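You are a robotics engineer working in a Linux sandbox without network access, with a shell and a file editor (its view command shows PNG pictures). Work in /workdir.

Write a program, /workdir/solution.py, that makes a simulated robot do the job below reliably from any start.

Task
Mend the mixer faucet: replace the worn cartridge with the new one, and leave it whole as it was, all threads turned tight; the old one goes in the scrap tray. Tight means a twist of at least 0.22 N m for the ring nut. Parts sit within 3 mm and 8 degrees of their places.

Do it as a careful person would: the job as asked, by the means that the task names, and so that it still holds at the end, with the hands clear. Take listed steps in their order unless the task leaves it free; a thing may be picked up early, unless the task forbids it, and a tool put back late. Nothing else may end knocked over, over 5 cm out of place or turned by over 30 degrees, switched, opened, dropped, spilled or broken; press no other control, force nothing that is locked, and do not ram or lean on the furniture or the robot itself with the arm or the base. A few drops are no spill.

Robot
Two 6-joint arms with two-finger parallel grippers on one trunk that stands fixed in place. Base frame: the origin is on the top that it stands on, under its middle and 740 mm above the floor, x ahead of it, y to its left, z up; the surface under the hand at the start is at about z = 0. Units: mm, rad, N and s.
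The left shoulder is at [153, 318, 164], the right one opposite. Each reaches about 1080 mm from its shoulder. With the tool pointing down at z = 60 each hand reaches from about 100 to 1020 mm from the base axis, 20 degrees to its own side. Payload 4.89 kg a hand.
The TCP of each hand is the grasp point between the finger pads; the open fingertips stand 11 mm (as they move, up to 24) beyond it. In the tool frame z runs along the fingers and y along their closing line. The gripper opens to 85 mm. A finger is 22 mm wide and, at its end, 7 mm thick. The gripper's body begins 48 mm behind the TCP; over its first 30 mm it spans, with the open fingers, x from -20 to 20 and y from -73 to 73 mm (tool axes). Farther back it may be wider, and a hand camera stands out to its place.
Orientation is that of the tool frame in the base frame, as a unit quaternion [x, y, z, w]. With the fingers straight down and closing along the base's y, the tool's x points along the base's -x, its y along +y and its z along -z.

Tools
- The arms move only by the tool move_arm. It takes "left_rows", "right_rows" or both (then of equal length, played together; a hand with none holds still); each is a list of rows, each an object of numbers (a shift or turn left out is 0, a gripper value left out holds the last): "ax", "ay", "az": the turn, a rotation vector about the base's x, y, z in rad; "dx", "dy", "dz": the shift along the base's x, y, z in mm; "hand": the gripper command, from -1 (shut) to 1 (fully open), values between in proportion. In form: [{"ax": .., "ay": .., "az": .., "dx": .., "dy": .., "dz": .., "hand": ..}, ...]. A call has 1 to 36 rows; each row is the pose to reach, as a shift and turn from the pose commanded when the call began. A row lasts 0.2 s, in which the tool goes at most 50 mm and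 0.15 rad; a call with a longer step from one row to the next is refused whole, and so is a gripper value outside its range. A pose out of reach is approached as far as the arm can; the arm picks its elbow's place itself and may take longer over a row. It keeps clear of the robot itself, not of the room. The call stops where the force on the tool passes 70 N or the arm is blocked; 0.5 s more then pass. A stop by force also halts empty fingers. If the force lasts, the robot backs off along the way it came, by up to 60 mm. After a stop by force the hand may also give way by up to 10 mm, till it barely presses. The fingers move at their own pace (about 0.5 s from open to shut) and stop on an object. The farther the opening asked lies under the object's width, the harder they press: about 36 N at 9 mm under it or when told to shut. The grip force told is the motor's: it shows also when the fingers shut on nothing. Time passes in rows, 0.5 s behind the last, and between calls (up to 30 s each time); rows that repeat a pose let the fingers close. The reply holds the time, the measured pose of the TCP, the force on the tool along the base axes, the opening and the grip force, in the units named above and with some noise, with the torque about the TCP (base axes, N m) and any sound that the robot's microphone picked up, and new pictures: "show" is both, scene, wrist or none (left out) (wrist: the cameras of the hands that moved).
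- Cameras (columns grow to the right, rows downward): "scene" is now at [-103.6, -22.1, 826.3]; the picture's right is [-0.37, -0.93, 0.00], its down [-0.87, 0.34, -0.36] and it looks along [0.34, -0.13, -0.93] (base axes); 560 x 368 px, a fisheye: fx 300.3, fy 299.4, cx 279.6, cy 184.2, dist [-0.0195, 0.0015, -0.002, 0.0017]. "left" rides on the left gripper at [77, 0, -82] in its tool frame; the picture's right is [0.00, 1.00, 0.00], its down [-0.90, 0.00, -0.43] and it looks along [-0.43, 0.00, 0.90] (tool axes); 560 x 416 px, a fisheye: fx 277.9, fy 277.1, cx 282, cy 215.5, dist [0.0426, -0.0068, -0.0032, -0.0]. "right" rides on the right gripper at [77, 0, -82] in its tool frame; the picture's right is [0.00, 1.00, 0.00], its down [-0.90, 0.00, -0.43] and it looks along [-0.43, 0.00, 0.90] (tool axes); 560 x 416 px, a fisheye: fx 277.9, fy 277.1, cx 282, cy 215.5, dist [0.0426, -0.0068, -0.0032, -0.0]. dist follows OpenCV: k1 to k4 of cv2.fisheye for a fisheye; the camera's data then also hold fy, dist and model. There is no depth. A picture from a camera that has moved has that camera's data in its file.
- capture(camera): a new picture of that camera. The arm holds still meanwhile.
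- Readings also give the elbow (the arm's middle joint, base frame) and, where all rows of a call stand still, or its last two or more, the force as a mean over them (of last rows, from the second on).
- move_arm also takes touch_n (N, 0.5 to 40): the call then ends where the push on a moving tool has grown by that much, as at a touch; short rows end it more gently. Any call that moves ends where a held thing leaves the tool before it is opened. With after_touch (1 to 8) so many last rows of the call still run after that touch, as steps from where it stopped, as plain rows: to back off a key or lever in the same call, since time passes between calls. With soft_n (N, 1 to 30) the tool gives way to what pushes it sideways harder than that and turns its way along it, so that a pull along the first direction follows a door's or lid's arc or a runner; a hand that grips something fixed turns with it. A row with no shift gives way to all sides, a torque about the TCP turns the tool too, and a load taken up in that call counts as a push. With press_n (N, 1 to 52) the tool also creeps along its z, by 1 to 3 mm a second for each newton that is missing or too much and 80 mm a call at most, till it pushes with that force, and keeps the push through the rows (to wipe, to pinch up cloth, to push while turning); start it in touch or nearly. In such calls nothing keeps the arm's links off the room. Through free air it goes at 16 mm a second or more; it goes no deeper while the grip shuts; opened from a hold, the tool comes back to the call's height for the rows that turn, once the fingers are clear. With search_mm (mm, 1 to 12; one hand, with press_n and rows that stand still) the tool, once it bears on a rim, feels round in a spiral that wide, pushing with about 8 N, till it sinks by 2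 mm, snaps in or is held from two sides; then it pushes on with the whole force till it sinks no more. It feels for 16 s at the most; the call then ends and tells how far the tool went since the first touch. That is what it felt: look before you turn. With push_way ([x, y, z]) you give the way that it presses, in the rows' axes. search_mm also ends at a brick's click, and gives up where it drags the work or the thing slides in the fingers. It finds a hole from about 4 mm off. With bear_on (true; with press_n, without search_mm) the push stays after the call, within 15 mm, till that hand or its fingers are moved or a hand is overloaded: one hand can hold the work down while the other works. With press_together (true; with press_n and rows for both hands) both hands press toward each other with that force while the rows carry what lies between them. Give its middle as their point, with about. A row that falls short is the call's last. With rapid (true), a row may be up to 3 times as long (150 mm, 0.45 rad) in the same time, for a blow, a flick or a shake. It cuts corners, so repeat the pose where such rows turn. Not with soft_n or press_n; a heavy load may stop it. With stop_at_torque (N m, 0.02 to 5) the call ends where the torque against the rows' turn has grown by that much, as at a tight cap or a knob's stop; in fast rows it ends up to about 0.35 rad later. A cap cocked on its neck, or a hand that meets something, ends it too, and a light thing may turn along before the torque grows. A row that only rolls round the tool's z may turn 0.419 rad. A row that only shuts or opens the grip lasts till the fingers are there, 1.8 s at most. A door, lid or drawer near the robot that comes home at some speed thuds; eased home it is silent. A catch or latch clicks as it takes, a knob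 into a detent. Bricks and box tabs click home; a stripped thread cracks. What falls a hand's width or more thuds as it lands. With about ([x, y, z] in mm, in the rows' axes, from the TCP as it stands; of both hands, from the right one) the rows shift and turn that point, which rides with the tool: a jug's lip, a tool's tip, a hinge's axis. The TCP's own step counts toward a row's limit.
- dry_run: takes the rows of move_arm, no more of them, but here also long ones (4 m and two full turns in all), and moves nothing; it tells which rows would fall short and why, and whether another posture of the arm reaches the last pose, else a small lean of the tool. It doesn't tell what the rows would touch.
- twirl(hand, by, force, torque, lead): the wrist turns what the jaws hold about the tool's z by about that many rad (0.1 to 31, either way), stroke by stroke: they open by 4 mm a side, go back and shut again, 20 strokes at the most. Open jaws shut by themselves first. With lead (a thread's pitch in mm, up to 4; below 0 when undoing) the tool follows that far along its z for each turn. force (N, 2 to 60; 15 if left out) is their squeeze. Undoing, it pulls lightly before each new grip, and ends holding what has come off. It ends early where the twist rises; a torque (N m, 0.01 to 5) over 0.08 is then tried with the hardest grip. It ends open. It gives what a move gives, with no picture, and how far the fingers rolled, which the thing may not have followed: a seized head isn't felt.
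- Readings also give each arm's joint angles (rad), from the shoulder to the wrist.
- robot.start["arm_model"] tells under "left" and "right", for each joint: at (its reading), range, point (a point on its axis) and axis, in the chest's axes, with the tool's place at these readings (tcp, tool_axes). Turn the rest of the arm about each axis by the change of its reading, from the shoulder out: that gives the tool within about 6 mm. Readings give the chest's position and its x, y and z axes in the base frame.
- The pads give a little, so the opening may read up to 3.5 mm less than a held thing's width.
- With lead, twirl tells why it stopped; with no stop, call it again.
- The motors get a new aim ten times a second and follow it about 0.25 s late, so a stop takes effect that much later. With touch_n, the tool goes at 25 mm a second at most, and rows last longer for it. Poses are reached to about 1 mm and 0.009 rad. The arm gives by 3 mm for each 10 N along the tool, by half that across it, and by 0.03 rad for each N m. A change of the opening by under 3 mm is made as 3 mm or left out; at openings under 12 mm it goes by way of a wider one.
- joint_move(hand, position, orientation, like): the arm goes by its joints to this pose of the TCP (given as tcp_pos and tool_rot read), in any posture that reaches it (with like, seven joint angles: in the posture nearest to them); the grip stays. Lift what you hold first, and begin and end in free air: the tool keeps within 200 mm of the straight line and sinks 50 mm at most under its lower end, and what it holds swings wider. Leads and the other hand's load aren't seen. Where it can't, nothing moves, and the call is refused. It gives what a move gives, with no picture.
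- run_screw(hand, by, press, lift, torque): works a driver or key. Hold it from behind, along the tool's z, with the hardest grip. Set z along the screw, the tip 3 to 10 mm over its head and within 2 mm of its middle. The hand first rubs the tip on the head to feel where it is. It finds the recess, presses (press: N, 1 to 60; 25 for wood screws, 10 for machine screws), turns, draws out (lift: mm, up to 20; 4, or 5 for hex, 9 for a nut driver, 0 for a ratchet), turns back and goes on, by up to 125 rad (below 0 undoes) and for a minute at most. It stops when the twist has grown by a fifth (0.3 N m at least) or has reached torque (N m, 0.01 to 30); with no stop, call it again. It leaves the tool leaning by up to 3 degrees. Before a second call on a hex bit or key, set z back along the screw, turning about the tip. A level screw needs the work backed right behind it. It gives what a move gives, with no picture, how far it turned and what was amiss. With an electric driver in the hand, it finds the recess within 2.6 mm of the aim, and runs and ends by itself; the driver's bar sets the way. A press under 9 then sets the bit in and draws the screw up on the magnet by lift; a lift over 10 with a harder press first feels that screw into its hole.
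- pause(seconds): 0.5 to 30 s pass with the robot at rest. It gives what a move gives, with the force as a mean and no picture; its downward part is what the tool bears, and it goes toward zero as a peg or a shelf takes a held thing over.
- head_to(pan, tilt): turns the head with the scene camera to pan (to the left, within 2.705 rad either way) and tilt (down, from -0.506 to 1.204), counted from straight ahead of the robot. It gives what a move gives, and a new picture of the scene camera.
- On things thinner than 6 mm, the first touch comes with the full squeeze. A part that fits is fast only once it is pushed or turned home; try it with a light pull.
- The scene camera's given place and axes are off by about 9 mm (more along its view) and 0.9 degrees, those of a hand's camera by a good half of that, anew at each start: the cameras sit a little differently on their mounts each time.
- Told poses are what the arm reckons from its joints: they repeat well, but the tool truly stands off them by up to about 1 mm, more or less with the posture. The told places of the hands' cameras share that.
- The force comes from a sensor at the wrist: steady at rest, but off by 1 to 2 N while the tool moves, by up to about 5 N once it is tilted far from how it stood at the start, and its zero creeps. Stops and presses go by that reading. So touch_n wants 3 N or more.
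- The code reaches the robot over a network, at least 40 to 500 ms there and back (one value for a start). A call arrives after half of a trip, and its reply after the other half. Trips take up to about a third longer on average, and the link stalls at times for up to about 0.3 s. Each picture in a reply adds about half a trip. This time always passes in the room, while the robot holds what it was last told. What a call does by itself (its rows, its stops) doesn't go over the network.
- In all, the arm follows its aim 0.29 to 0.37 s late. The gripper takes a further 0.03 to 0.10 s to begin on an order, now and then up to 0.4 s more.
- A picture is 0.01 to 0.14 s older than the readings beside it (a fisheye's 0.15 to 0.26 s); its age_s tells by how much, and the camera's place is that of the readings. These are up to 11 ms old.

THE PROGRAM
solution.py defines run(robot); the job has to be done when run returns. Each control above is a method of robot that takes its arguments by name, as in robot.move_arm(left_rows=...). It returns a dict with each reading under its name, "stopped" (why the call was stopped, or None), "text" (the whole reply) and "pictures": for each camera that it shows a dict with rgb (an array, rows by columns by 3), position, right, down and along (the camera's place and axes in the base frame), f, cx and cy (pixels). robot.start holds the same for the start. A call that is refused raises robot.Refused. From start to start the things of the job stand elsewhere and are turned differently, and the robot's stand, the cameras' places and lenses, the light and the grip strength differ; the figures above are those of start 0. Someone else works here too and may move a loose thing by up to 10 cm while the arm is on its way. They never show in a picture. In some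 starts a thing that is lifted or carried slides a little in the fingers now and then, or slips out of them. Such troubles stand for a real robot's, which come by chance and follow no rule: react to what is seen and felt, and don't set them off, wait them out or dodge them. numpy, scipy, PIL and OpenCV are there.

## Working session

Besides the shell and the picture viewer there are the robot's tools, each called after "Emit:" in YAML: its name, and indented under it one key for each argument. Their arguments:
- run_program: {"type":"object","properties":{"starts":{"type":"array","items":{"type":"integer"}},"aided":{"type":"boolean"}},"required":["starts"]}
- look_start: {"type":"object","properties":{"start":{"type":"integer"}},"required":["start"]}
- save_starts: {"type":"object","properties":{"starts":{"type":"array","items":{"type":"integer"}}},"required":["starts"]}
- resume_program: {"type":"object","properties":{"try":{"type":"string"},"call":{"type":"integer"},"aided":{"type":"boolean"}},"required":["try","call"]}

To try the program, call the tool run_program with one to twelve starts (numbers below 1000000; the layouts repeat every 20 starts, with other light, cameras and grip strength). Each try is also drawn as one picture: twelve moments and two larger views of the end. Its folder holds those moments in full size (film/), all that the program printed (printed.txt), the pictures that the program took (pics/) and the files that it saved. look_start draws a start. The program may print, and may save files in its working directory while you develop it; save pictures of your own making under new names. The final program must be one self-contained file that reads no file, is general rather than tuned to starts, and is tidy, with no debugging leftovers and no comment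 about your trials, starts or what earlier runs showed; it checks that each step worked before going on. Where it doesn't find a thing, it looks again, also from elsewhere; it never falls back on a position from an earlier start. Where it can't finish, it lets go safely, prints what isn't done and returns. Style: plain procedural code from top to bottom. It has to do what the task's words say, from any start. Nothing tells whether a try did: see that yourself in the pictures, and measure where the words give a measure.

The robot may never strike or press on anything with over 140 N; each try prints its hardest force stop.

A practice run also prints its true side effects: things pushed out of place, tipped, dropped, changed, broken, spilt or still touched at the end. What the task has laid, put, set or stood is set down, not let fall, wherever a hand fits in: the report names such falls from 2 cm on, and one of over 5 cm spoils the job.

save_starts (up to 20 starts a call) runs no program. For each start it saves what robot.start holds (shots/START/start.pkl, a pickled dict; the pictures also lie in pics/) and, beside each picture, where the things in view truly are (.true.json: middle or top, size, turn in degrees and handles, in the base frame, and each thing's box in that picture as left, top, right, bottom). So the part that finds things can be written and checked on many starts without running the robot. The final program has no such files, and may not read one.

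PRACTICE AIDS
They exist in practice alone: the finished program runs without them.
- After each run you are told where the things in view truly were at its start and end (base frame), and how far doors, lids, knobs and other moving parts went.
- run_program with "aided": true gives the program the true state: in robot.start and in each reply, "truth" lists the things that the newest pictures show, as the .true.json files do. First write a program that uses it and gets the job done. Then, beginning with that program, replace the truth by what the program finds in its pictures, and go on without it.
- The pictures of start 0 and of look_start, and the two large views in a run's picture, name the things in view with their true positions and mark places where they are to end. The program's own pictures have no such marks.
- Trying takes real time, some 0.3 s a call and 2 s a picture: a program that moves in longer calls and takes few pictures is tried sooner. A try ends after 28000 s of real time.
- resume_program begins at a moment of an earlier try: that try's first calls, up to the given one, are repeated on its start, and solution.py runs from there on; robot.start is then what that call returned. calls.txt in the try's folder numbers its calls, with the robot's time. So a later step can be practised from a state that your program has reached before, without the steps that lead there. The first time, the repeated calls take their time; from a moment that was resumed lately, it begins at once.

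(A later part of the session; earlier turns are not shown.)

```bash
cd /workdir; for s in 0 2 10; do echo "=== $s"; grep -B4 -A3 'NOT DONE' runs/015_start$s/log.txt | cut -c1-420; done; for s in 1 3 9; do echo "=== $s"; grep -B4 -A5 -i 'passed\|70 N\|force limit\|backed' runs/015_start$s/log.txt | cut -c1-300; done
```

```text
=== 0
7 survey>look_from>look newcart [98.0, 8.0, 36.0] -36.0/0; faucleve [232.0, 180.0, 156.0] -90.0/3; faucdome [270.0, 180.0, 124.0] -90.0/0; scratray [300.0, -20.0, 11.0] -90.0/0
8 survey>look_from>travel>move t=20.5 [274.1, 175.8, 240.2] y179.9 t-0.1 F[0.0, 0.2, 0.7] Tz-0.01 op85.1 
9 survey>look_from>look newcart [98.0, 8.0, 36.0] -36.0/0; faucleve [232.0, 180.0, 156.0] -90.0/3; faucdome [270.0, 180.0, 124.0] -90.0/0; scratray [300.0, -20.0, 11.0] -90.0/0
10 survey>look_from>travel>move t=24.6 [273.9, 221.1, 240.2] y89.8 t0.2 F[0.0, -0.2, -0.1] Tz-0.01 op85.1 ['right hand out of reach, approached as far as the arm can: row 14 (row 14: the arm would meet the other arm; short by 5.0 mm and 0.0 rad)']
## NOT DONE the hand was stopped on its way
11 look newcart [98.0, 8.0, 36.0] -36.0/0; faucleve [232.0, 180.0, 156.0] -90.0/3; faucdome [270.0, 180.0, 124.0] -90.0/0; scratray [300.0, -20.0, 11.0] -90.0/0
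12 move t=26.1 [273.9, 221.0, 240.4] y89.8 t0.1 F[0.2, -0.2, 0.2] Tz-0.01 op85.1 
13 look newcart [98.0, 8.0, 36.0] -36.0/0; faucleve [232.0, 180.0, 156.0] -90.0/3; faucdome [270.0, 180.0, 124.0] -90.0/0; scratray [300.0, -20.0, 11.0] -90.0/0
=== 2
132 fit>pick_up>move t=278.8 [550.2, -249.7, 22.9] y29.9 t-0.1 F[0.9, -0.6, 0.1] Tz0.01 op69.6 
133 fit>pick_up>set_fingers t=280.6 [550.2, -249.7, 23.0] y29.9 t-0.0 F[0.2, -0.9, 0.3] Tz0.02 op47.6 
134 fit>pick_up>move t=282.4 [551.6, -250.3, 120.1] y29.9 t0.1 F[0.8, -0.9, -0.8] Tz-0.02 op47.6 
135 fit>lower_on>travel>move t=284.1 [493.8, -183.1, 230.5] y29.9 t-0.0 F[0.1, -0.7, -0.1] Tz0.00 op0.0 ['heard: thud', 'stopped in row 6 (right hand): the held thing left the tool; the commanded pose is now the measured one']
## NOT DONE the hand was stopped on its way
136 look newcart [270.0, 80.0, 126.0] 90.0/0; faucleve [483.0, -141.0, 13.0] -89.0/0; ringnut [538.0, -223.0, 9.0] 159.0/179; faucdome [430.0, -250.0, 19.0] -89.0/0; worncart [301.0, -120.0, 40.0] -120.0/0; scratray [300.0, -120.0, 11.0] -90.0/0
137 move t=285.9 [493.9, -182.9, 230.5] y29.9 t0.0 F[0.8, -1.3, -0.1] Tz-0.02 op85.0 
138 look 
=== 10
186 fit>pick_up>descend>move t=388.0 [471.0, -0.8, 22.8] y-0.1 t0.1 F[0.5, -0.3, 0.6] Tz-0.03 op67.2 
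187 fit>pick_up>set_fingers t=389.8 [470.9, -0.8, 23.1] y-0.1 t0.1 F[0.7, 0.0, 0.3] Tz-0.03 op45.6 
188 fit>pick_up>move t=391.5 [470.7, -0.7, 120.4] y-0.1 t-0.2 F[0.2, -0.3, -1.7] Tz-0.05 op45.6 
189 fit>lower_on>travel>move t=393.2 [416.2, 65.2, 230.2] y0.5 t-0.1 F[0.2, -0.6, 0.0] Tz-0.03 op0.0 ['stopped in row 6 (right hand): the held thing left the tool; the commanded pose is now the measured one']
## NOT DONE the hand was stopped on its way
190 look newcart [320.0, 180.0, 126.0] 90.0/0; faucleve [449.0, 114.0, 18.0] 121.0/90; ringnut [320.0, 180.0, 121.0] -31.0/0; faucdome [320.0, 180.0, 124.0] -90.0/0; worncart [227.0, 28.0, 40.0] -104.0/0; scratray [228.0, 28.0, 11.0] -179.0/0
191 move t=395.0 [416.2, 65.3, 229.9] y0.3 t-0.2 F[0.3, -0.7, 0.1] Tz-0.03 op85.2 
192 look newcart [320.0, 180.0, 126.0] 90.0/0; faucleve [448.0, 115.0, 17.0] 121.0/90; ringnut [320.0, 180.0, 121.0] -31.0/0; faucdome [320.0, 180.0, 124.0] -90.0/0; worncart [227.0, 28.0, 40.0] -104.0/0; scratray [228.0, 28.0, 11.0] -179.0/0
=== 1
182 fit>pick_up>sight>look newcart [370.0, 130.0, 126.0] -90.0/0; faucleve [221.0, -129.0, 13.0] -90.0/0; faucdome [370.0, 130.0, 124.0] -89.0/0; worncart [399.0, -70.0, 40.0] -120.0/0; scratray [400.0, -70.0, 11.0] -90.0/0
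## sight lever [258.50 -129.00 0.00]
183 fit>pick_up>move t=415.2 [258.6, -129.0, 110.2] y0.1 t0.1 F[0.5, -0.6, 0.3] Tz-0.01 op67.2 
184 fit>pick_up>descend>move t=420.0 [258.6, -129.0, 22.7] y0.1 t0.1 F[0.3, -0.6, -0.1] Tz0.01 op67.2 
185 fit>pick_up>set_fingers t=421.5 [258.4, -128.7, 23.8] y-0.1 t-0.0 F[0.6, -1.1, 0.3] Tz0.00 op0.0 ['stops so far: 1, the hardest at 70 N', 'stopped in row 1 (right hand): the force on the tool passed its limit at 70 N (the readings are from after the stop); the commanded pose is now the measured 
186 fit>pick_up>set_fingers t=423.1 [258.2, -128.7, 23.7] y-0.1 t-0.0 F[0.0, -0.4, -0.1] Tz-0.01 op67.2 ['stops so far: 1, the hardest at 70 N']
187 fit>pick_up>move t=424.9 [258.4, -128.5, 120.3] y-0.1 t0.0 F[0.3, -0.6, -0.3] Tz-0.02 op67.2 ['stops so far: 1, the hardest at 70 N']
188 fit>pick_up>best_pose>reachable every row is in reach
189 fit>pick_up>travel>move t=427.6 [258.2, -129.3, 120.2] y-0.1 t-0.0 F[0.2, -0.4, 0.6] Tz0.02 op67.2 ['stops so far: 1, the hardest at 70 N']
190 fit>pick_up>sight>look newcart [370.0, 130.0, 126.0] -90.0/0; faucleve [177.0, -63.0, 13.0] -96.0/0; faucdome [370.0, 130.0, 124.0] -89.0/0; worncart [399.0, -70.0, 40.0] -120.0/0; scratray [400.0, -70.0, 11.0] -90.0/0
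## sight lever [214.29 -66.92 -0.10]
191 fit>pick_up>best_pose>reachable every row is in reach
192 fit>pick_up>travel>move t=431.4 [213.8, -67.0, 119.8] y-5.8 t0.1 F[0.5, -0.3, 0.2] Tz0.01 op67.2 ['stops so far: 1, the hardest at 70 N']
193 fit>pick_up>sight>look newcart [370.0, 130.0, 126.0] -90.0/0; faucleve [177.0, -63.0, 13.0] -96.0/0; faucdome [370.0, 130.0, 124.0] -89.0/0; worncart [399.0, -70.0, 40.0] -120.0/0; scratray [400.0, -70.0, 11.0] -90.0/0
## sight lever [214.29 -66.92 -0.10]
194 fit>pick_up>move t=433.2 [215.1, -67.4, 109.6] y-5.8 t0.0 F[0.3, -0.2, 0.2] Tz0.00 op67.2 ['stops so far: 1, the hardest at 70 N']
195 fit>pick_up>descend>move t=438.0 [215.2, -67.3, 22.6] y-5.8 t0.0 F[0.6, -0.6, 0.0] Tz0.00 op67.2 ['stops so far: 1, the hardest at 70 N']
196 fit>pick_up>set_fingers t=439.9 [215.3, -67.2, 22.9] y-5.8 t-0.0 F[0.9, -0.5, 0.1] Tz-0.03 op45.6 ['stops so far: 1, the hardest at 70 N']
197 fit>pick_up>move t=441.8 [213.9, -66.6, 120.5] y-6.4 t-0.1 F[0.3, -0.1, -1.6] Tz-0.03 op45.6 ['stops so far: 1, the hardest at 70 N']
198 fit>lower_on>travel>move t=445.6 [369.8, 130.2, 200.0] y0.2 t0.0 F[0.5, -0.4, -1.1] Tz0.01 op45.6 ['stops so far: 1, the hardest at 70 N']
199 fit>lower_on>look newcart [370.0, 130.0, 126.0] -90.0/0; faucleve [331.0, 130.0, 187.0] -90.0/3; faucdome [370.0, 130.0, 124.0] -89.0/0; worncart [399.0, -70.0, 40.0] -120.0/0; scratray [400.0, -70.0, 11.0] -90.0/0
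200 fit>lower_on>descend>move t=448.5 [370.5, 130.5, 171.9] y0.1 t0.1 F[1.3, -0.2, -1.7] Tz-0.01 op45.6 ['stops so far: 1, the hardest at 70 N', "stopped in row 8 (right hand): the force on the tool changed by as much as was asked; the commanded pose now lies on the row's line, as far along as the t
## touch lever 7.40
201 fit>lower_on>press t=451.4 [370.7, 130.0, 170.6] y0.1 t0.2 F[3.0, -0.3, 7.7] Tz0.01 op45.6 ['stops so far: 1, the hardest at 70 N']
## press lever 6.10
202 fit>lower_on>ease>nudge t=452.8 [370.8, 130.1, 170.2] y0.1 t0.5 F[0.5, -0.2, 2.5] Tz0.00 op45.6 ['stops so far: 1, the hardest at 70 N']
203 fit>lower_on>set_fingers t=454.1 [370.6, 130.1, 169.3] y0.1 t0.5 F[0.0, -0.8, -0.1] Tz0.00 op67.9 ['stops so far: 1, the hardest at 70 N']
204 fit>feel_top>move t=455.4 [370.7, 129.6, 210.2] y0.1 t0.3 F[0.7, -0.5, 0.1] Tz-0.03 op67.9 ['stops so far: 1, the hardest at 70 N']
205 fit>feel_top>travel>move t=457.2 [369.4, 130.2, 219.5] y0.1 t0.3 F[0.4, -1.0, 0.2] Tz0.00 op0.0 ['stops so far: 1, the hardest at 70 N']
206 fit>feel_top>descend>move t=459.5 [370.0, 130.1, 194.0] y0.1 t0.2 F[0.6, -1.0, 1.3] Tz0.00 op0.0 ['stops so far: 1, the hardest at 70 N', "stopped in row 8 (right hand): the force on the tool changed by as much as was asked; the commanded pose now lies on the row's line, as far along as the tool
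207 fit>feel_top>press t=462.5 [370.0, 130.1, 193.9] y0.1 t0.1 F[-1.1, -2.6, 13.9] Tz0.01 op0.0 ['stops so far: 1, the hardest at 70 N']
## top lever 169.73
208 fit>feel_top>ease>nudge t=463.8 [369.9, 129.8, 194.0] y0.1 t0.1 F[1.4, 1.1, 5.2] Tz0.01 op0.0 ['stops so far: 1, the hardest at 70 N']
209 fit>feel_top>move t=465.1 [369.9, 129.8, 217.8] y0.1 t0.3 F[0.4, -0.6, -0.3] Tz-0.01 op0.0 ['stops so far: 1, the hardest at 70 N']
## FIT lever -0.27
210 fit>look newcart [370.0, 130.0, 126.0] -90.0/0; faucleve [332.0, 130.0, 156.0] -90.0/3; faucdome [370.0, 130.0, 124.0] -89.0/0; worncart [399.0, -70.0, 40.0] -120.0/0; scratray [400.0, -70.0, 11.0] -90.0/0
211 move t=467.8 [369.4, 129.3, 400.1] y0.1 t0.3 F[0.8, -0.4, -0.2] Tz-0.02 op0.0 ['stops so far: 1, the hardest at 70 N']
212 look newcart [370.0, 130.0, 126.0] -90.0/0; faucleve [332.0, 130.0, 156.0] -90.0/3; faucdome [370.0, 130.0, 124.0] -89.0/0; worncart [399.0, -70.0, 40.0] -120.0/0; scratray [400.0, -70.0, 11.0] -90.0/0
=== 3
78 take_off>lift_off>move t=164.3 [369.6, 80.1, 176.6] y179.9 t-0.0 F[0.3, 0.2, -13.5] Tz0.00 op24.0 
79 take_off>lift_off>move t=165.8 [370.0, 80.6, 231.4] y179.9 t0.1 F[0.4, 0.0, -0.8] Tz0.00 op24.0 
80 take_off>look newcart [107.0, -103.0, 36.0] 100.0/0; faucleve [384.0, -100.0, 13.0] -91.0/0; ringnut [531.0, -140.0, 8.0] -38.0/0; faucdome [521.0, -20.0, 19.0] -90.0/0; worncart [370.0, 80.0, 204.0] -90.0/0; scratray [226.0, 47.0, 11.0] -97.0/0
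81 take_off>set_down>travel>move t=169.1 [224.9, 45.7, 101.1] y165.1 t-0.1 F[0.0, 0.4, -0.2] Tz0.04 op24.0 
82 take_off>set_down>descend>move t=171.3 [223.7, 45.4, 71.1] y165.1 t-0.0 F[-0.3, 0.2, 0.2] Tz-0.01 op24.0 ['stops so far: 1, the hardest at 70 N', 'stopped in row 8 (right hand): the force on the tool passed its limit at 70 N (the readings are from after the stop); the commanded pose is now the me
## set down worn cartridge 4.10
83 take_off>set_down>set_fingers t=172.5 [221.8, 44.6, 70.5] y165.2 t0.1 F[-7.2, -3.6, 1.6] Tz0.13 op44.8 ['stops so far: 1, the hardest at 70 N']
84 take_off>set_down>move t=173.9 [224.3, 45.7, 120.3] y164.8 t0.1 F[-0.1, 0.4, -0.2] Tz0.01 op45.6 ['stops so far: 1, the hardest at 70 N']
85 take_off>sight>look newcart [107.0, -103.0, 36.0] 100.0/0; faucleve [384.0, -100.0, 13.0] -91.0/0; faucdome [521.0, -20.0, 19.0] -90.0/0; worncart [228.0, 47.0, 40.0] -105.0/0; scratray [226.0, 47.0, 11.0] -97.0/0
## sight worn cartridge [228.00 47.00 -0.26]
86 fit>pick_up>best_pose>reachable every row is in reach
87 fit>pick_up>travel>move t=178.1 [106.2, -102.8, 120.3] y190.3 t0.1 F[-0.4, 0.1, 0.4] Tz0.01 op30.4 ['stops so far: 1, the hardest at 70 N']
88 fit>pick_up>sight>look newcart [107.0, -103.0, 36.0] 100.0/0; faucleve [384.0, -100.0, 13.0] -91.0/0; faucdome [521.0, -20.0, 19.0] -90.0/0; worncart [228.0, 47.0, 40.0] -105.0/0; scratray [226.0, 47.0, 11.0] -97.0/0
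## sight new cartridge [107.00 -103.00 3.32]
89 fit>pick_up>move t=179.5 [107.1, -103.7, 110.2] y189.9 t-0.4 F[-0.1, -0.3, 0.2] Tz0.01 op30.4 ['stops so far: 1, the hardest at 70 N']
90 fit>pick_up>descend>move t=181.8 [107.5, -103.5, 78.6] y189.9 t-0.4 F[-0.4, 0.0, 0.8] Tz0.04 op30.4 ['stops so far: 1, the hardest at 70 N']
91 fit>pick_up>set_fingers t=183.0 [107.5, -103.5, 78.7] y189.9 t-0.4 F[-0.3, -0.6, 0.9] Tz0.03 op8.8 ['stops so far: 1, the hardest at 70 N']
92 fit>pick_up>move t=184.3 [106.6, -102.7, 119.9] y189.9 t0.0 F[-0.4, -0.6, -0.6] Tz0.00 op8.8 ['stops so far: 1, the hardest at 70 N']
93 fit>lower_on>travel>move t=187.9 [370.0, 80.2, 215.9] y180.2 t-0.1 F[-0.4, 0.0, -0.1] Tz0.01 op8.8 ['stops so far: 1, the hardest at 70 N']
94 fit>lower_on>look newcart [370.0, 80.0, 173.0] 90.0/0; faucleve [384.0, -100.0, 13.0] -91.0/0; ringnut [531.0, -140.0, 8.0] -38.0/0; faucdome [521.0, -20.0, 19.0] -90.0/0; scratray [226.0, 47.0, 11.0] -97.0/0
95 fit>lower_on>descend>move t=189.8 [369.6, 80.1, 199.4] y180.2 t-0.2 F[-0.6, 0.1, -5.4] Tz0.02 op8.8 ['stops so far: 1, the hardest at 70 N', "stopped in row 5 (right hand): the force on the tool changed by as much as was asked; the commanded pose now lies on the row's line, as far along as the to
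## touch new cartridge 30.40
96 fit>lower_on>press t=195.4 [369.9, 80.1, 168.7] y179.9 t-0.3 F[-0.7, -0.5, 0.6] Tz0.02 op8.8 ['the right tool went since the first touch: [0.2, 0.0, -28.3]', 'stops so far: 1, the hardest at 70 N', 'stopped in row 10 (right hand): it sank and bears again, or is held from two sides; the commanded 
## search new cartridge -0.30
97 fit>lower_on>press t=198.2 [369.9, 80.1, 168.7] y179.9 t-0.3 F[-0.9, -1.8, 15.6] Tz0.02 op8.8 ['stops so far: 1, the hardest at 70 N']
## press new cartridge -0.30
98 fit>lower_on>ease>nudge t=199.3 [370.0, 79.9, 168.7] y179.9 t-0.3 F[-0.2, 2.9, 4.1] Tz0.04 op8.8 ['stops so far: 1, the hardest at 70 N']
99 fit>lower_on>set_fingers t=201.1 [370.0, 79.9, 168.7] y179.9 t-0.3 F[0.0, 0.2, 0.3] Tz0.03 op30.8 ['stops so far: 1, the hardest at 70 N']
100 fit>feel_top>move t=202.5 [368.8, 79.5, 208.0] y179.9 t-0.6 F[-0.3, -0.1, 0.0] Tz-0.01 op30.8 ['stops so far: 1, the hardest at 70 N']
101 fit>feel_top>travel>move t=204.0 [369.4, 79.9, 220.2] y179.9 t-0.0 F[-0.4, 0.1, 0.2] Tz0.01 op0.0 ['stops so far: 1, the hardest at 70 N']
102 fit>feel_top>descend>move t=206.6 [369.6, 80.2, 185.8] y179.9 t-0.1 F[0.3, -0.1, 1.1] Tz0.03 op0.0 ['stops so far: 1, the hardest at 70 N', "stopped in row 10 (right hand): the force on the tool changed by as much as was asked; the commanded pose now lies on the row's line, as far along as the t
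103 fit>feel_top>press t=209.4 [369.6, 80.2, 185.7] y179.9 t0.1 F[-2.0, -2.3, 20.5] Tz-0.01 op0.0 ['stops so far: 1, the hardest at 70 N']
## top new cartridge 161.53
104 fit>feel_top>ease>nudge t=210.6 [369.4, 80.1, 185.7] y179.9 t0.2 F[1.4, -0.2, 6.7] Tz0.01 op0.0 ['stops so far: 1, the hardest at 70 N']
105 fit>feel_top>move t=211.7 [369.2, 79.6, 217.0] y179.9 t-0.0 F[-0.1, -0.4, -0.1] Tz0.01 op0.0 ['stops so far: 1, the hardest at 70 N']
## FIT new cartridge -0.47
106 fit>look newcart [370.0, 80.0, 126.0] 90.0/0; faucleve [384.0, -100.0, 13.0] -91.0/0; ringnut [531.0, -140.0, 8.0] -38.0/0; faucdome [521.0, -20.0, 19.0] -90.0/0; scratray [226.0, 47.0, 11.0] -97.0/0
107 fit>pick_up>best_pose>reachable every row is in reach
108 fit>pick_up>travel>move t=216.3 [530.0, -139.9, 119.7] y134.9 t-0.1 F[-0.3, -0.4, 0.2] Tz0.01 op70.4 ['stops so far: 1, the hardest at 70 N']
109 fit>pick_up>sight>look newcart [370.0, 80.0, 126.0] 90.0/0; faucleve [384.0, -100.0, 13.0] -91.0/0; ringnut [531.0, -140.0, 8.0] -38.0/0; faucdome [521.0, -20.0, 19.0] -90.0/0; scratray [226.0, 47.0, 11.0] -97.0/0
## sight ring nut [531.00 -140.00 0.91]
110 fit>pick_up>move t=217.7 [531.1, -140.0, 110.7] y134.9 t-0.1 F[-0.9, 0.0, 0.5] Tz0.00 op70.4 ['stops so far: 1, the hardest at 70 N']
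111 fit>pick_up>descend>move t=222.2 [531.4, -139.8, 22.6] y134.9 t-0.1 F[-0.3, 0.0, 0.3] Tz0.02 op70.4 ['stops so far: 1, the hardest at 70 N']
112 fit>pick_up>set_fingers t=224.2 [531.3, -139.8, 22.7] y134.9 t-0.1 F[-0.3, 0.1, 0.5] Tz0.03 op47.2 ['stops so far: 1, the hardest at 70 N']
113 fit>pick_up>set_fingers t=225.3 [531.3, -139.8, 22.6] y134.9 t-0.2 F[-0.3, 0.5, 0.2] Tz0.01 op69.6 ['stops so far: 1, the hardest at 70 N']
114 fit>pick_up>move t=228.7 [530.7, -140.4, 22.9] y44.9 t0.1 F[-0.3, 0.1, 0.4] Tz0.01 op69.6 ['stops so far: 1, the hardest at 70 N']
115 fit>pick_up>set_fingers t=230.4 [530.7, -140.4, 22.9] y45.0 t0.1 F[-0.3, 0.0, 0.4] Tz0.00 op47.2 ['stops so far: 1, the hardest at 70 N']
116 fit>pick_up>move t=232.2 [530.6, -139.8, 120.0] y45.0 t0.3 F[0.0, 0.3, -0.9] Tz-0.01 op47.2 ['stops so far: 1, the hardest at 70 N']
< truncated lines 117-248 >
...y14.9 t-0.0 F[0.2, -0.3, 0.7] Tz0.01 op47.6 ['stops so far: 1, the hardest at 70 N']
119 fit>lower_on>look newcart [370.0, 80.0, 126.0] 90.0/0; faucleve [514.0, -211.0, 13.0] -89.0/0; ringnut [370.0, 80.0, 181.0] -68.0/0; faucdome [191.0, -120.0, 19.0] -90.0/0; worncart [327.0, -158.0, 40.0] -135.0/0; scratray [331.0, -161.0, 11.0] 64.0/0
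120 fit>lower_on>descend>move t=246.1 [369.3, 80.2, 140.1] y14.9 t0.1 F[0.4, -0.7, 1.6] Tz-0.01 op47.6 ['stops so far: 1, the hardest at 70 N', "stopped in row 14 (right hand): the force on the tool changed by as much as was asked; the commanded pose now lies on the row's line, as far along as the t
## touch ring nut 4.50
121 fit>lower_on>press t=248.8 [369.3, 80.2, 140.1] y14.9 t-0.0 F[0.2, -0.8, 3.7] Tz-0.01 op47.6 ['stops so far: 1, the hardest at 70 N']
## press ring nut 4.50
122 fit>lower_on>ease>nudge t=249.9 [369.3, 80.2, 140.1] y14.9 t-0.0 F[0.0, -1.0, 3.6] Tz-0.02 op47.6 ['stops so far: 1, the hardest at 70 N']
123 fit>lower_on>set_fingers t=251.1 [369.5, 80.3, 138.7] y14.9 t-0.0 F[1.0, -0.5, 0.8] Tz0.00 op69.6 ['stops so far: 1, the hardest at 70 N']
124 fit>move t=252.2 [369.6, 80.3, 140.8] y14.9 t-0.0 F[0.4, 0.0, 0.4] Tz-0.01 op69.6 ['stops so far: 1, the hardest at 70 N']
125 fit>screw_tight>wind_wrist>set_fingers t=253.3 [369.6, 80.3, 140.7] y14.9 t-0.0 F[0.1, -0.1, 0.8] Tz-0.01 op61.5 ['stops so far: 1, the hardest at 70 N']
126 fit>screw_tight>wind_wrist>roll t=255.7 [369.5, 80.4, 140.6] y194.8 t0.1 F[0.9, 0.0, 1.0] Tz-0.01 op61.5 ['stops so far: 1, the hardest at 70 N']
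127 fit>screw_tight>wind_wrist>move t=256.6 [370.4, 79.8, 140.8] y194.5 t0.1 F[0.7, 0.0, 0.6] Tz-0.01 op61.5 ['stops so far: 1, the hardest at 70 N']
128 wind_wrist>grip_fixed>grip>set_fingers t=258.4 [370.3, 80.3, 141.2] y194.5 t0.1 F[0.4, -0.1, 0.8] Tz-0.01 op47.6 ['stops so far: 1, the hardest at 70 N']
## axis [369.94 80.21 -0.00]
129 fit>screw_tight>roll t=268.5 [369.9, 80.4, 139.9] y-103.4 t0.2 F[1.6, 3.6, 3.3] Tz0.04 op47.6 ['stops so far: 1, the hardest at 70 N']
130 fit>screw_tight>ease>nudge t=269.6 [369.9, 80.5, 139.8] y-103.4 t0.2 F[-0.3, -0.2, 4.2] Tz0.03 op47.6 ['stops so far: 1, the hardest at 70 N']
131 fit>screw_tight>wind_wrist>set_fingers t=270.8 [369.9, 80.5, 139.8] y-103.4 t0.2 F[0.0, -0.2, 0.7] Tz0.00 op61.5 ['stops so far: 1, the hardest at 70 N']
132 fit>screw_tight>wind_wrist>roll t=274.3 [369.8, 80.6, 139.4] y195.1 t0.1 F[0.7, 0.4, 1.2] Tz-0.01 op61.5 ['stops so far: 1, the hardest at 70 N']
133 fit>screw_tight>wind_wrist>move t=275.2 [371.0, 80.5, 139.4] y195.1 t-0.3 F[0.5, 0.4, 1.5] Tz-0.01 op61.5 ['stops so far: 1, the hardest at 70 N']
134 wind_wrist>grip_fixed>grip>set_fingers t=277.0 [371.0, 80.6, 139.7] y195.1 t-0.2 F[2.5, 3.9, 1.5] Tz-0.01 op47.6 ['stops so far: 1, the hardest at 70 N']
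135 grip_fixed>grip>ease>nudge t=278.1 [371.0, 80.7, 139.7] y195.1 t-0.2 F[1.2, 0.0, 1.4] Tz-0.01 op47.6 ['stops so far: 1, the hardest at 70 N']
## axis [369.88 80.40 -0.00]
136 fit>screw_tight>roll t=287.8 [370.2, 81.3, 138.2] y-103.1 t-0.0 F[-4.1, 0.3, 6.7] Tz0.02 op47.6 ['stops so far: 1, the hardest at 70 N']
137 fit>screw_tight>ease>nudge t=289.0 [370.2, 81.3, 138.2] y-102.9 t-0.0 F[0.1, 0.4, 0.8] Tz-0.03 op47.6 ['stops so far: 1, the hardest at 70 N']
138 fit>screw_tight>wind_wrist>set_fingers t=290.1 [370.0, 80.3, 139.0] y-102.9 t-0.0 F[0.1, 0.1, 0.5] Tz-0.01 op61.5 ['stops so far: 1, the hardest at 70 N']
139 fit>screw_tight>wind_wrist>roll t=293.4 [369.8, 80.4, 138.7] y194.6 t-0.1 F[-0.1, -0.3, 0.7] Tz0.00 op61.5 ['stops so far: 1, the hardest at 70 N']
140 fit>screw_tight>wind_wrist>move t=294.4 [369.8, 80.4, 138.8] y194.2 t-0.1 F[0.1, -0.2, 0.9] Tz0.00 op61.5 ['stops so far: 1, the hardest at 70 N']
141 wind_wrist>grip_fixed>grip>set_fingers t=296.1 [370.3, 80.1, 139.1] y194.8 t-0.1 F[0.8, 0.0, 1.0] Tz0.01 op47.6 ['stops so far: 1, the hardest at 70 N']
## axis [369.98 80.02 -0.00]
142 fit>screw_tight>roll t=305.4 [370.1, 80.6, 137.8] y-103.4 t0.1 F[-0.1, -1.2, 5.1] Tz0.01 op47.6 ['stops so far: 1, the hardest at 70 N']
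143 fit>screw_tight>ease>nudge t=306.7 [370.1, 80.6, 137.8] y-103.2 t0.1 F[2.7, 0.7, 1.0] Tz-0.02 op47.6 ['stops so far: 1, the hardest at 70 N']
144 fit>screw_tight>wind_wrist>set_fingers t=307.9 [369.9, 80.4, 138.9] y-103.2 t0.1 F[0.2, 0.6, 1.0] Tz0.00 op61.5 ['stops so far: 1, the hardest at 70 N']
145 fit>screw_tight>wind_wrist>roll t=311.4 [370.7, 80.3, 138.6] y194.6 t0.1 F[0.2, -0.1, 0.8] Tz0.00 op61.5 ['stops so far: 1, the hardest at 70 N']
146 fit>screw_tight>wind_wrist>move t=312.3 [369.1, 79.7, 138.4] y194.5 t0.1 F[0.3, -0.6, 1.0] Tz0.00 op61.5 ['stops so far: 1, the hardest at 70 N']
147 wind_wrist>grip_fixed>grip>set_fingers t=314.1 [369.1, 79.9, 138.8] y194.6 t0.0 F[0.2, -1.7, 1.7] Tz-0.03 op47.6 ['stops so far: 1, the hardest at 70 N']
## axis [369.96 80.12 -0.00]
148 fit>screw_tight>roll t=320.1 [370.0, 80.1, 137.9] y12.4 t-0.4 F[-1.2, 0.2, 1.3] Tz-0.24 op47.3 ['stops so far: 1, the hardest at 70 N', 'stopped in row 24 (right hand): the torque grew by the amount asked; the commanded pose is now the measured one']
149 fit>screw_tight>roll t=321.0 [370.0, 80.2, 137.9] y11.9 t-0.3 F[0.1, -1.3, 0.9] Tz0.22 op47.3 ['stops so far: 1, the hardest at 70 N']
150 fit>screw_tight>roll t=322.0 [370.0, 80.2, 137.8] y11.1 t-0.3 F[0.4, -1.4, 1.8] Tz0.30 op47.3 ['stops so far: 1, the hardest at 70 N']
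151 fit>screw_tight>roll t=322.9 [370.0, 80.2, 137.8] y9.9 t-0.3 F[0.7, -0.2, 1.0] Tz0.36 op47.3 ['stops so far: 1, the hardest at 70 N']
152 fit>screw_tight>roll t=323.8 [370.0, 80.2, 137.8] y8.9 t-0.3 F[1.1, 0.8, 0.9] Tz0.28 op47.3 ['stops so far: 1, the hardest at 70 N']
153 fit>screw_tight>roll t=324.8 [370.0, 80.2, 137.7] y8.0 t-0.5 F[0.4, -0.9, 0.6] Tz0.46 op47.3 ['stops so far: 1, the hardest at 70 N']
## tight True 0.46
154 fit>set_fingers t=325.9 [370.0, 80.2, 137.7] y6.9 t-0.3 F[0.3, 0.4, 0.4] Tz-0.01 op69.6 ['stops so far: 1, the hardest at 70 N']
155 fit>feel_top>move t=327.2 [370.3, 80.3, 210.8] y6.9 t-0.3 F[0.3, 0.3, 0.6] Tz-0.02 op69.6 ['stops so far: 1, the hardest at 70 N']
156 fit>feel_top>travel>move t=328.8 [370.0, 80.3, 219.6] y0.5 t-0.5 F[0.7, -0.3, 0.9] Tz0.00 op31.6 ['stops so far: 1, the hardest at 70 N']
157 fit>feel_top>descend>move t=332.6 [370.0, 80.2, 152.8] y0.5 t-0.5 F[0.8, -0.6, 2.6] Tz0.00 op31.6 ['stops so far: 1, the hardest at 70 N', "stopped in row 16 (right hand): the force on the tool changed by as much as was asked; the commanded pose now lies on the row's line, as far along as the to
## top ring nut 129.30
158 fit>feel_top>move t=334.0 [369.9, 80.3, 219.9] y0.5 t-0.5 F[1.0, 0.4, 0.3] Tz-0.01 op31.6 ['stops so far: 1, the hardest at 70 N']
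## FIT ring nut 0.30
159 fit>look newcart [370.0, 80.0, 126.0] 90.0/0; faucleve [514.0, -211.0, 13.0] -89.0/0; ringnut [370.0, 80.0, 121.0] -66.0/0; faucdome [191.0, -120.0, 19.0] -90.0/0; worncart [327.0, -158.0, 40.0] -135.0/0; scratray [331.0, -161.0, 11.0] 64.0/0
160 fit>pick_up>best_pose>reachable every row is in reach
161 fit>pick_up>travel>move t=337.8 [190.3, -120.6, 120.0] y-0.1 t0.2 F[0.5, 0.1, 1.3] Tz-0.01 op75.7 ['stops so far: 1, the hardest at 70 N']
162 fit>pick_up>sight>look newcart [370.0, 80.0, 126.0] 90.0/0; faucleve [514.0, -211.0, 13.0] -89.0/0; faucdome [191.0, -120.0, 19.0] -90.0/0; worncart [327.0, -158.0, 40.0] -135.0/0; scratray [331.0, -161.0, 11.0] 64.0/0
## sight dome [191.00 -120.00 0.00]
163 fit>pick_up>move t=339.1 [190.5, -119.7, 109.9] y-0.1 t0.2 F[0.3, -0.6, 1.3] Tz0.00 op75.7 ['stops so far: 1, the hardest at 70 N']
164 fit>pick_up>descend>move t=343.7 [190.7, -119.5, 23.1] y-0.1 t0.2 F[0.3, 0.1, 1.2] Tz0.01 op75.7 ['stops so far: 1, the hardest at 70 N']
165 fit>pick_up>set_fingers t=345.4 [190.7, -119.5, 23.4] y-0.1 t0.2 F[0.2, 0.1, 1.4] Tz0.01 op53.6 ['stops so far: 1, the hardest at 70 N']
166 fit>pick_up>set_fingers t=346.6 [190.7, -119.5, 23.4] y-0.1 t0.1 F[0.2, 0.4, 1.4] Tz0.00 op75.7 ['stops so far: 1, the hardest at 70 N']
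167 fit>pick_up>move t=349.9 [191.3, -119.8, 22.7] y89.6 t0.2 F[-0.1, 0.1, 1.3] Tz0.00 op75.7 ['stops so far: 1, the hardest at 70 N']
168 fit>pick_up>set_fingers t=351.6 [191.3, -119.8, 22.8] y89.8 t0.2 F[0.3, 0.0, 1.0] Tz0.00 op53.6 ['stops so far: 1, the hardest at 70 N']
169 fit>pick_up>move t=353.4 [191.1, -120.2, 120.3] y89.8 t0.2 F[-0.1, 0.4, 0.6] Tz-0.01 op53.6 ['stops so far: 1, the hardest at 70 N']
170 fit>lower_on>travel>move t=356.9 [369.8, 80.4, 194.9] y89.8 t-0.3 F[0.8, -0.5, 1.1] Tz0.01 op53.6 ['stops so far: 1, the hardest at 70 N']
171 fit>lower_on>look newcart [370.0, 80.0, 126.0] 90.0/0; faucleve [514.0, -211.0, 13.0] -89.0/0; ringnut [370.0, 80.0, 121.0] -66.0/0; faucdome [370.0, 80.0, 191.0] -90.0/0; worncart [327.0, -158.0, 40.0] -135.0/0; scratray [331.0, -161.0, 11.0] 64.0/0
172 fit>lower_on>descend>move t=360.8 [369.7, 80.2, 129.3] y89.8 t-0.2 F[0.5, 0.4, 2.9] Tz0.01 op53.6 ['stops so far: 1, the hardest at 70 N', "stopped in row 15 (right hand): the force on the tool changed by as much as was asked; the commanded pose now lies on the row's line, as far along as the to
## touch dome 1.30
173 fit>lower_on>press t=363.5 [370.0, 80.3, 129.1] y89.8 t-0.2 F[-0.5, -1.7, 11.2] Tz0.01 op53.6 ['stops so far: 1, the hardest at 70 N']
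## press dome 1.10
174 fit>lower_on>ease>nudge t=364.7 [370.0, 79.7, 129.3] y89.8 t-0.2 F[0.5, 0.3, 4.6] Tz0.00 op53.6 ['stops so far: 1, the hardest at 70 N']
175 fit>lower_on>set_fingers t=365.8 [369.7, 79.7, 128.1] y89.8 t-0.2 F[0.7, 0.0, 1.4] Tz0.01 op75.7 ['stops so far: 1, the hardest at 70 N']
176 fit>feel_top>move t=367.3 [369.7, 79.7, 209.8] y89.8 t-0.2 F[0.4, 0.4, 0.8] Tz-0.01 op75.7 ['stops so far: 1, the hardest at 70 N']
177 fit>feel_top>travel>move t=371.1 [370.0, 80.4, 220.5] y0.1 t-0.0 F[0.2, 0.0, 1.0] Tz0.01 op27.3 ['stops so far: 1, the hardest at 70 N']
178 fit>feel_top>descend>move t=374.3 [370.0, 80.8, 167.8] y0.1 t0.2 F[0.6, 0.3, 2.8] Tz0.00 op27.3 ['stops so far: 1, the hardest at 70 N', "stopped in row 13 (right hand): the force on the tool changed by as much as was asked; the commanded pose now lies on the row's line, as far along as the tool
179 fit>feel_top>press t=377.1 [369.7, 80.8, 166.4] y0.1 t-0.3 F[-4.4, -4.6, 39.7] Tz-0.01 op26.7 ['heard: snap', 'stops so far: 1, the hardest at 70 N']
## top dome 142.50
180 fit>feel_top>ease>nudge t=378.2 [369.6, 80.2, 166.9] y0.1 t-0.3 F[1.8, 2.7, 11.7] Tz0.00 op24.9 ['stops so far: 1, the hardest at 70 N']
181 fit>feel_top>move t=379.2 [369.2, 78.9, 214.1] y0.1 t-0.1 F[0.2, 0.7, 1.2] Tz-0.01 op27.3 ['stops so far: 1, the hardest at 70 N', 'stopped in row 3 (right hand): the held thing left the tool; the commanded pose is now the measured one']
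## FIT dome -0.50
182 fit>look newcart [370.0, 80.0, 126.0] 90.0/0; faucleve [514.0, -211.0, 13.0] -89.0/0; ringnut [370.0, 80.0, 121.0] -66.0/0; faucdome [370.0, 80.0, 124.0] -90.0/0; worncart [327.0, -158.0, 40.0] -135.0/0; scratray [331.0, -161.0, 11.0] 64.0/0
183 fit>pick_up>best_pose>reachable every row is in reach
184 fit>pick_up>travel>move t=383.0 [549.6, -210.4, 119.8] y0.1 t0.1 F[-0.3, 0.2, 1.1] Tz0.01 op67.3 ['stops so far: 1, the hardest at 70 N']
185 fit>pick_up>sight>look newcart [370.0, 80.0, 126.0] 90.0/0; faucleve [514.0, -211.0, 13.0] -89.0/0; faucdome [370.0, 80.0, 124.0] -90.0/0; worncart [327.0, -158.0, 40.0] -135.0/0; scratray [331.0, -161.0, 11.0] 64.0/0
## sight lever [551.49 -210.35 0.02]
186 fit>pick_up>move t=384.3 [552.2, -210.2, 110.7] y0.6 t0.1 F[-0.1, -0.2, 0.7] Tz0.01 op67.3 ['stops so far: 1, the hardest at 70 N']
187 fit>pick_up>descend>move t=388.8 [551.5, -209.9, 22.8] y0.6 t0.1 F[0.2, -0.2, 1.1] Tz0.00 op67.3 ['stops so far: 1, the hardest at 70 N']
188 fit>pick_up>set_fingers t=390.6 [551.4, -210.0, 23.0] y0.6 t0.1 F[0.8, 0.6, 1.0] Tz-0.01 op45.5 ['stops so far: 1, the hardest at 70 N']
189 fit>pick_up>move t=392.3 [551.5, -210.2, 119.6] y1.1 t0.1 F[0.6, 0.5, -0.7] Tz-0.01 op45.5 ['stops so far: 1, the hardest at 70 N']
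190 fit>lower_on>travel>move t=395.9 [370.8, 80.3, 199.8] y0.2 t-0.2 F[0.0, 0.1, 0.6] Tz0.00 op45.5 ['stops so far: 1, the hardest at 70 N']
191 fit>lower_on>look newcart [370.0, 80.0, 126.0] 90.0/0; faucleve [333.0, 80.0, 189.0] -90.0/1; faucdome [370.0, 80.0, 124.0] -90.0/0; worncart [327.0, -158.0, 40.0] -135.0/0; scratray [331.0, -161.0, 11.0] 64.0/0
192 fit>lower_on>descend>move t=397.8 [370.4, 80.1, 182.6] y0.1 t-0.1 F[0.2, 0.1, 0.2] Tz-0.02 op45.5 ['stops so far: 1, the hardest at 70 N', "stopped in row 6 (right hand): the force on the tool changed by as much as was asked; the commanded pose now lies on the row's line, as far along as the too
## touch lever 18.10
193 fit>lower_on>press t=403.6 [369.8, 80.6, 168.6] y-0.9 t-0.5 F[-0.1, -0.6, 2.5] Tz0.01 op45.5 ['the right tool went since the first touch: [-0.5, 0.4, 0.1]', 'stops so far: 1, the hardest at 70 N', 'stopped in row 10 (right hand): it sank and bears again, or is held from two sides; the commanded 
## search lever 4.10
194 fit>lower_on>press t=406.3 [369.9, 80.6, 168.6] y-0.9 t-0.5 F[-0.8, -2.0, 9.0] Tz0.02 op45.5 ['stops so far: 1, the hardest at 70 N']
## press lever 4.10
195 fit>lower_on>ease>nudge t=407.4 [369.8, 80.2, 168.6] y-0.9 t-0.5 F[0.9, 2.0, 4.1] Tz0.01 op45.5 ['stops so far: 1, the hardest at 70 N']
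196 fit>lower_on>set_fingers t=409.4 [369.8, 80.2, 168.5] y-0.9 t-0.3 F[0.1, 0.1, 1.5] Tz-0.01 op67.9 ['stops so far: 1, the hardest at 70 N']
197 fit>feel_top>move t=410.7 [369.3, 79.7, 208.9] y-0.9 t-0.6 F[0.5, -0.1, 1.0] Tz-0.01 op67.9 ['stops so far: 1, the hardest at 70 N']
198 fit>feel_top>travel>move t=412.3 [370.5, 80.1, 220.6] y0.1 t0.1 F[0.7, 0.4, 1.5] Tz0.00 op0.0 ['stops so far: 1, the hardest at 70 N']
199 fit>feel_top>descend>move t=414.4 [370.5, 80.3, 194.2] y0.1 t-0.1 F[0.8, 0.7, 2.0] Tz0.01 op0.0 ['stops so far: 1, the hardest at 70 N', "stopped in row 8 (right hand): the force on the tool changed by as much as was asked; the commanded pose now lies on the row's line, as far along as the tool 
200 fit>feel_top>press t=417.1 [370.5, 80.3, 194.1] y0.1 t-0.1 F[-1.0, -1.9, 14.7] Tz0.02 op0.0 ['stops so far: 1, the hardest at 70 N']
## top lever 169.93
201 fit>feel_top>ease>nudge t=418.2 [370.6, 80.3, 194.2] y0.1 t-0.1 F[0.1, -0.2, 6.3] Tz0.02 op0.0 ['stops so far: 1, the hardest at 70 N']
202 fit>feel_top>move t=419.4 [370.4, 80.4, 218.2] y0.1 t0.1 F[0.1, 0.5, 0.6] Tz-0.02 op0.0 ['stops so far: 1, the hardest at 70 N']
## FIT lever -0.07
203 fit>look newcart [370.0, 80.0, 126.0] 90.0/0; faucleve [332.0, 80.0, 157.0] -90.0/2; faucdome [370.0, 80.0, 124.0] -90.0/0; worncart [327.0, -158.0, 40.0] -135.0/0; scratray [331.0, -161.0, 11.0] 64.0/0
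204 move t=421.5 [369.8, 79.8, 399.9] y0.1 t-0.1 F[0.7, 0.1, 0.4] Tz-0.01 op0.0 ['stops so far: 1, the hardest at 70 N']
205 look newcart [370.0, 80.0, 126.0] 90.0/0; faucleve [332.0, 80.0, 157.0] -90.0/2; faucdome [370.0, 80.0, 124.0] -90.0/0; worncart [327.0, -158.0, 40.0] -135.0/0
```

```bash
cd /workdir && for s in 1 2 3 6 7 8 9 10 11 12 14; do echo "=== $s: $(grep '##' runs/015_start$s/log.txt | grep -v 'sight\|axis\|top' | sed 's/## //; s/new cartridge/N/; s/worn cartridge/W/; s/ring nut/R/; s/set down/sd/' | cut -c1-40 | tr '\n' ';')"; grep axis runs/015_start$s/log.txt | sed 's/## axis //; s/ -*0.0[0-9]\]/]/' | tr '\n' ' '; echo; done
```

```text
=== 1: faucet [370.64 129.99 0.00] 0.08 [-4.36 ;sd lever -1.40;sd dome 0.10;sd R 1.10;sd W 0.70;touch N 29.90;search N -0.10;press N -0.10;FIT N -1.37;touch R 8.90;press R 8.80;tight True 0.47;FIT R 0.10;touch dome 22.10;search dome -0.50;press dome -0.40;FIT dome -0.60;touch lever 7.40;press lever 6.10;FIT lever -0.27;
[370.64 129.50] [370.64 129.60] [369.84 129.74] [369.82 129.75] [369.50 129.80] [369.77 129.75] [369.76 129.79] [369.81 129.64] [369.73 129.88] [369.72 129.91] 
=== 2: faucet [269.85 80.36 -0.00] 0.13 [1.45 -;sd lever -0.60;sd dome -0.10;sd R -1.60;sd W 0.00;touch N 35.50;search N 0.30;press N 0.20;FIT N -0.37;
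[269.85 80.50] [269.85 80.40] [270.20 80.37] [270.01 80.39] [270.21 80.37] [270.22 80.37] [270.21 81.30] [268.38 81.47] 
=== 3: faucet [369.45 79.36 -0.00] 0.11 [-5.39 ;sd lever -1.00;sd dome 0.20;sd R -0.30;sd W 4.10;touch N 30.40;search N -0.30;press N -0.30;FIT N -0.47;touch R 4.50;press R 4.50;tight True 0.48;FIT R 0.60;touch dome 0.90;press dome 0.70;FIT dome -0.10;touch lever 18.80;search lever 4.20;press lever 4.20;FIT lever 0.13;
[369.45 80.00] [369.45 80.10] [369.48 80.10] [369.59 80.07] [369.59 80.07] [369.50 80.09] [369.53 79.99] [369.48 80.15] [369.53 79.96] [369.47 80.19] 
=== 6: faucet [368.94 78.54 -0.00] 0.16 [-0.05 ;sd lever -1.00;sd dome 1.50;sd R -0.50;sd W 2.60;touch N 30.30;search N 0.40;press N 0.20;FIT N -0.77;touch R 14.40;search R 4.80;press R 4.80;tight True 0.44;FIT R 0.50;touch dome 4.30;press dome 3.20;FIT dome -0.30;touch lever 19.00;search lever 4.50;press lever 4.50;FIT lever 0.03;
[368.94 79.70] [368.94 80.00] [369.70 79.82] [369.78 79.80] [369.80 79.80] [369.84 79.79] [369.76 80.09] [369.75 80.14] [369.76 80.09] [369.83 79.83] 
=== 7: faucet [270.43 79.92 -0.00] 0.11 [-2.74 ;sd lever -1.00;sd dome 0.50;sd R 0.90;sd W 1.00;touch N 31.90;search N 0.70;press N 0.50;FIT N -0.67;touch R 4.40;press R 4.40;tight True 0.43;FIT R 0.50;touch dome 1.60;press dome 1.30;FIT dome -0.00;touch lever 18.90;search lever 4.40;press lever 4.40;FIT lever 0.53;
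[270.43 80.00] [270.43 79.90] [270.17 79.93] [270.30 79.91] [270.11 79.93] [270.31 79.91] [270.36 79.78] [270.35 79.82] [270.24 80.08] [270.21 80.15] 
=== 8: faucet [269.76 130.71 -0.00] 0.11 [4.07 ;sd lever -0.90;sd dome -0.20;sd R -0.70;sd W 0.30;touch N 31.90;search N 0.40;press N 0.30;FIT N -0.67;touch R 4.40;press R 4.40;tight True 0.44;FIT R 0.70;touch dome 1.20;press dome 0.90;FIT dome -0.00;touch lever 4.50;press lever 4.50;FIT lever 0.43;
[269.76 130.00] [269.76 130.20] [269.60 130.21] [269.41 130.21] [269.50 130.21] [269.40 130.22] [269.47 130.08] [269.47 130.08] [269.49 130.04] [269.50 130.01] 
=== 9: faucet [368.84 81.00 -0.00] 0.14 [-1.84 ;sd lever -1.20;sd dome 0.40;sd R -0.80;sd W 0.00;touch N 31.10;search N 0.00;press N -0.20;FIT N -0.77;touch R 4.50;press R 4.50;tight True 0.46;FIT R 0.30;touch dome 1.30;press dome 1.10;FIT dome -0.50;touch lever 18.10;search lever 4.10;press lever 4.10;FIT lever -0.07;
[368.84 80.30] [368.84 80.40] [369.84 80.17] [369.77 80.18] [370.08 80.11] [369.95 80.14] [369.94 80.21] [369.88 80.40] [369.98 80.02] [369.96 80.12] 
=== 10: faucet [320.20 179.47 -0.00] 0.11 [1.29 ;sd lever -1.20;sd dome 0.40;sd R -1.00;sd W 0.00;touch N 30.30;search N 0.40;press N 0.30;FIT N -0.97;touch R 4.30;press R 4.30;tight True 0.45;FIT R 0.50;touch dome 5.10;press dome 4.90;FIT dome -1.10;
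[320.20 179.90] [320.20 180.00] [320.41 179.99] [320.18 180.00] [320.30 179.99] [320.43 179.99] [320.39 180.08] [320.44 179.96] [320.49 179.84] [320.40 180.05] 
=== 11: faucet [369.13 30.58 -0.00] 0.12 [4.46 -;sd lever -1.20;sd dome -0.50;sd R 1.30;sd W 0.00;touch N 29.70;search N -0.30;press N -0.40;FIT N -0.97;touch R 5.30;press R 5.30;tight True 0.43;FIT R 0.40;touch dome 0.90;press dome 0.70;FIT dome -1.00;touch lever 4.40;press lever 4.40;FIT lever 0.13;
[369.13 30.30] [369.13 30.20] [369.62 30.05] [369.62 30.05] [369.68 30.03] [369.88 29.97] [369.87 30.03] [369.83 30.25] [369.86 30.09] [369.88 29.98] 
=== 12: faucet [369.91 130.08 -0.00] 0.09 [-1.09;sd lever -1.00;sd dome -0.20;sd R 0.70;sd W 0.30;touch N 22.10;search N 0.40;press N -0.10;FIT N -0.67;touch R 5.40;press R 5.30;tight True 0.45;FIT R 0.50;touch dome 1.40;press dome 1.10;FIT dome -0.20;touch lever 17.30;search lever 4.20;press lever 4.20;FIT lever 0.13;
[369.91 130.00] [369.91 130.00] [370.00 129.98] [370.37 129.92] [370.35 129.92] [370.25 129.94] [370.23 130.01] [370.27 129.89] [370.24 129.98] [370.23 130.01] 
=== 14: faucet [320.78 180.41 -0.00] 0.09 [-2.56;sd lever -1.10;sd dome 0.50;sd R -0.10;sd W 0.10;touch N 30.40;search N 0.20;press N 0.20;FIT N -0.87;touch R 4.70;press R 4.70;tight True 0.46;FIT R 0.40;touch dome 1.50;press dome 1.30;FIT dome -0.30;touch lever 4.10;press lever 4.00;FIT lever 0.23;
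[320.78 179.80] [320.78 179.80] [319.99 179.85] [319.86 179.86] [319.96 179.85] [319.93 179.86] [319.94 179.83] [320.00 179.69] [319.98 179.74] [319.91 179.90] 
```

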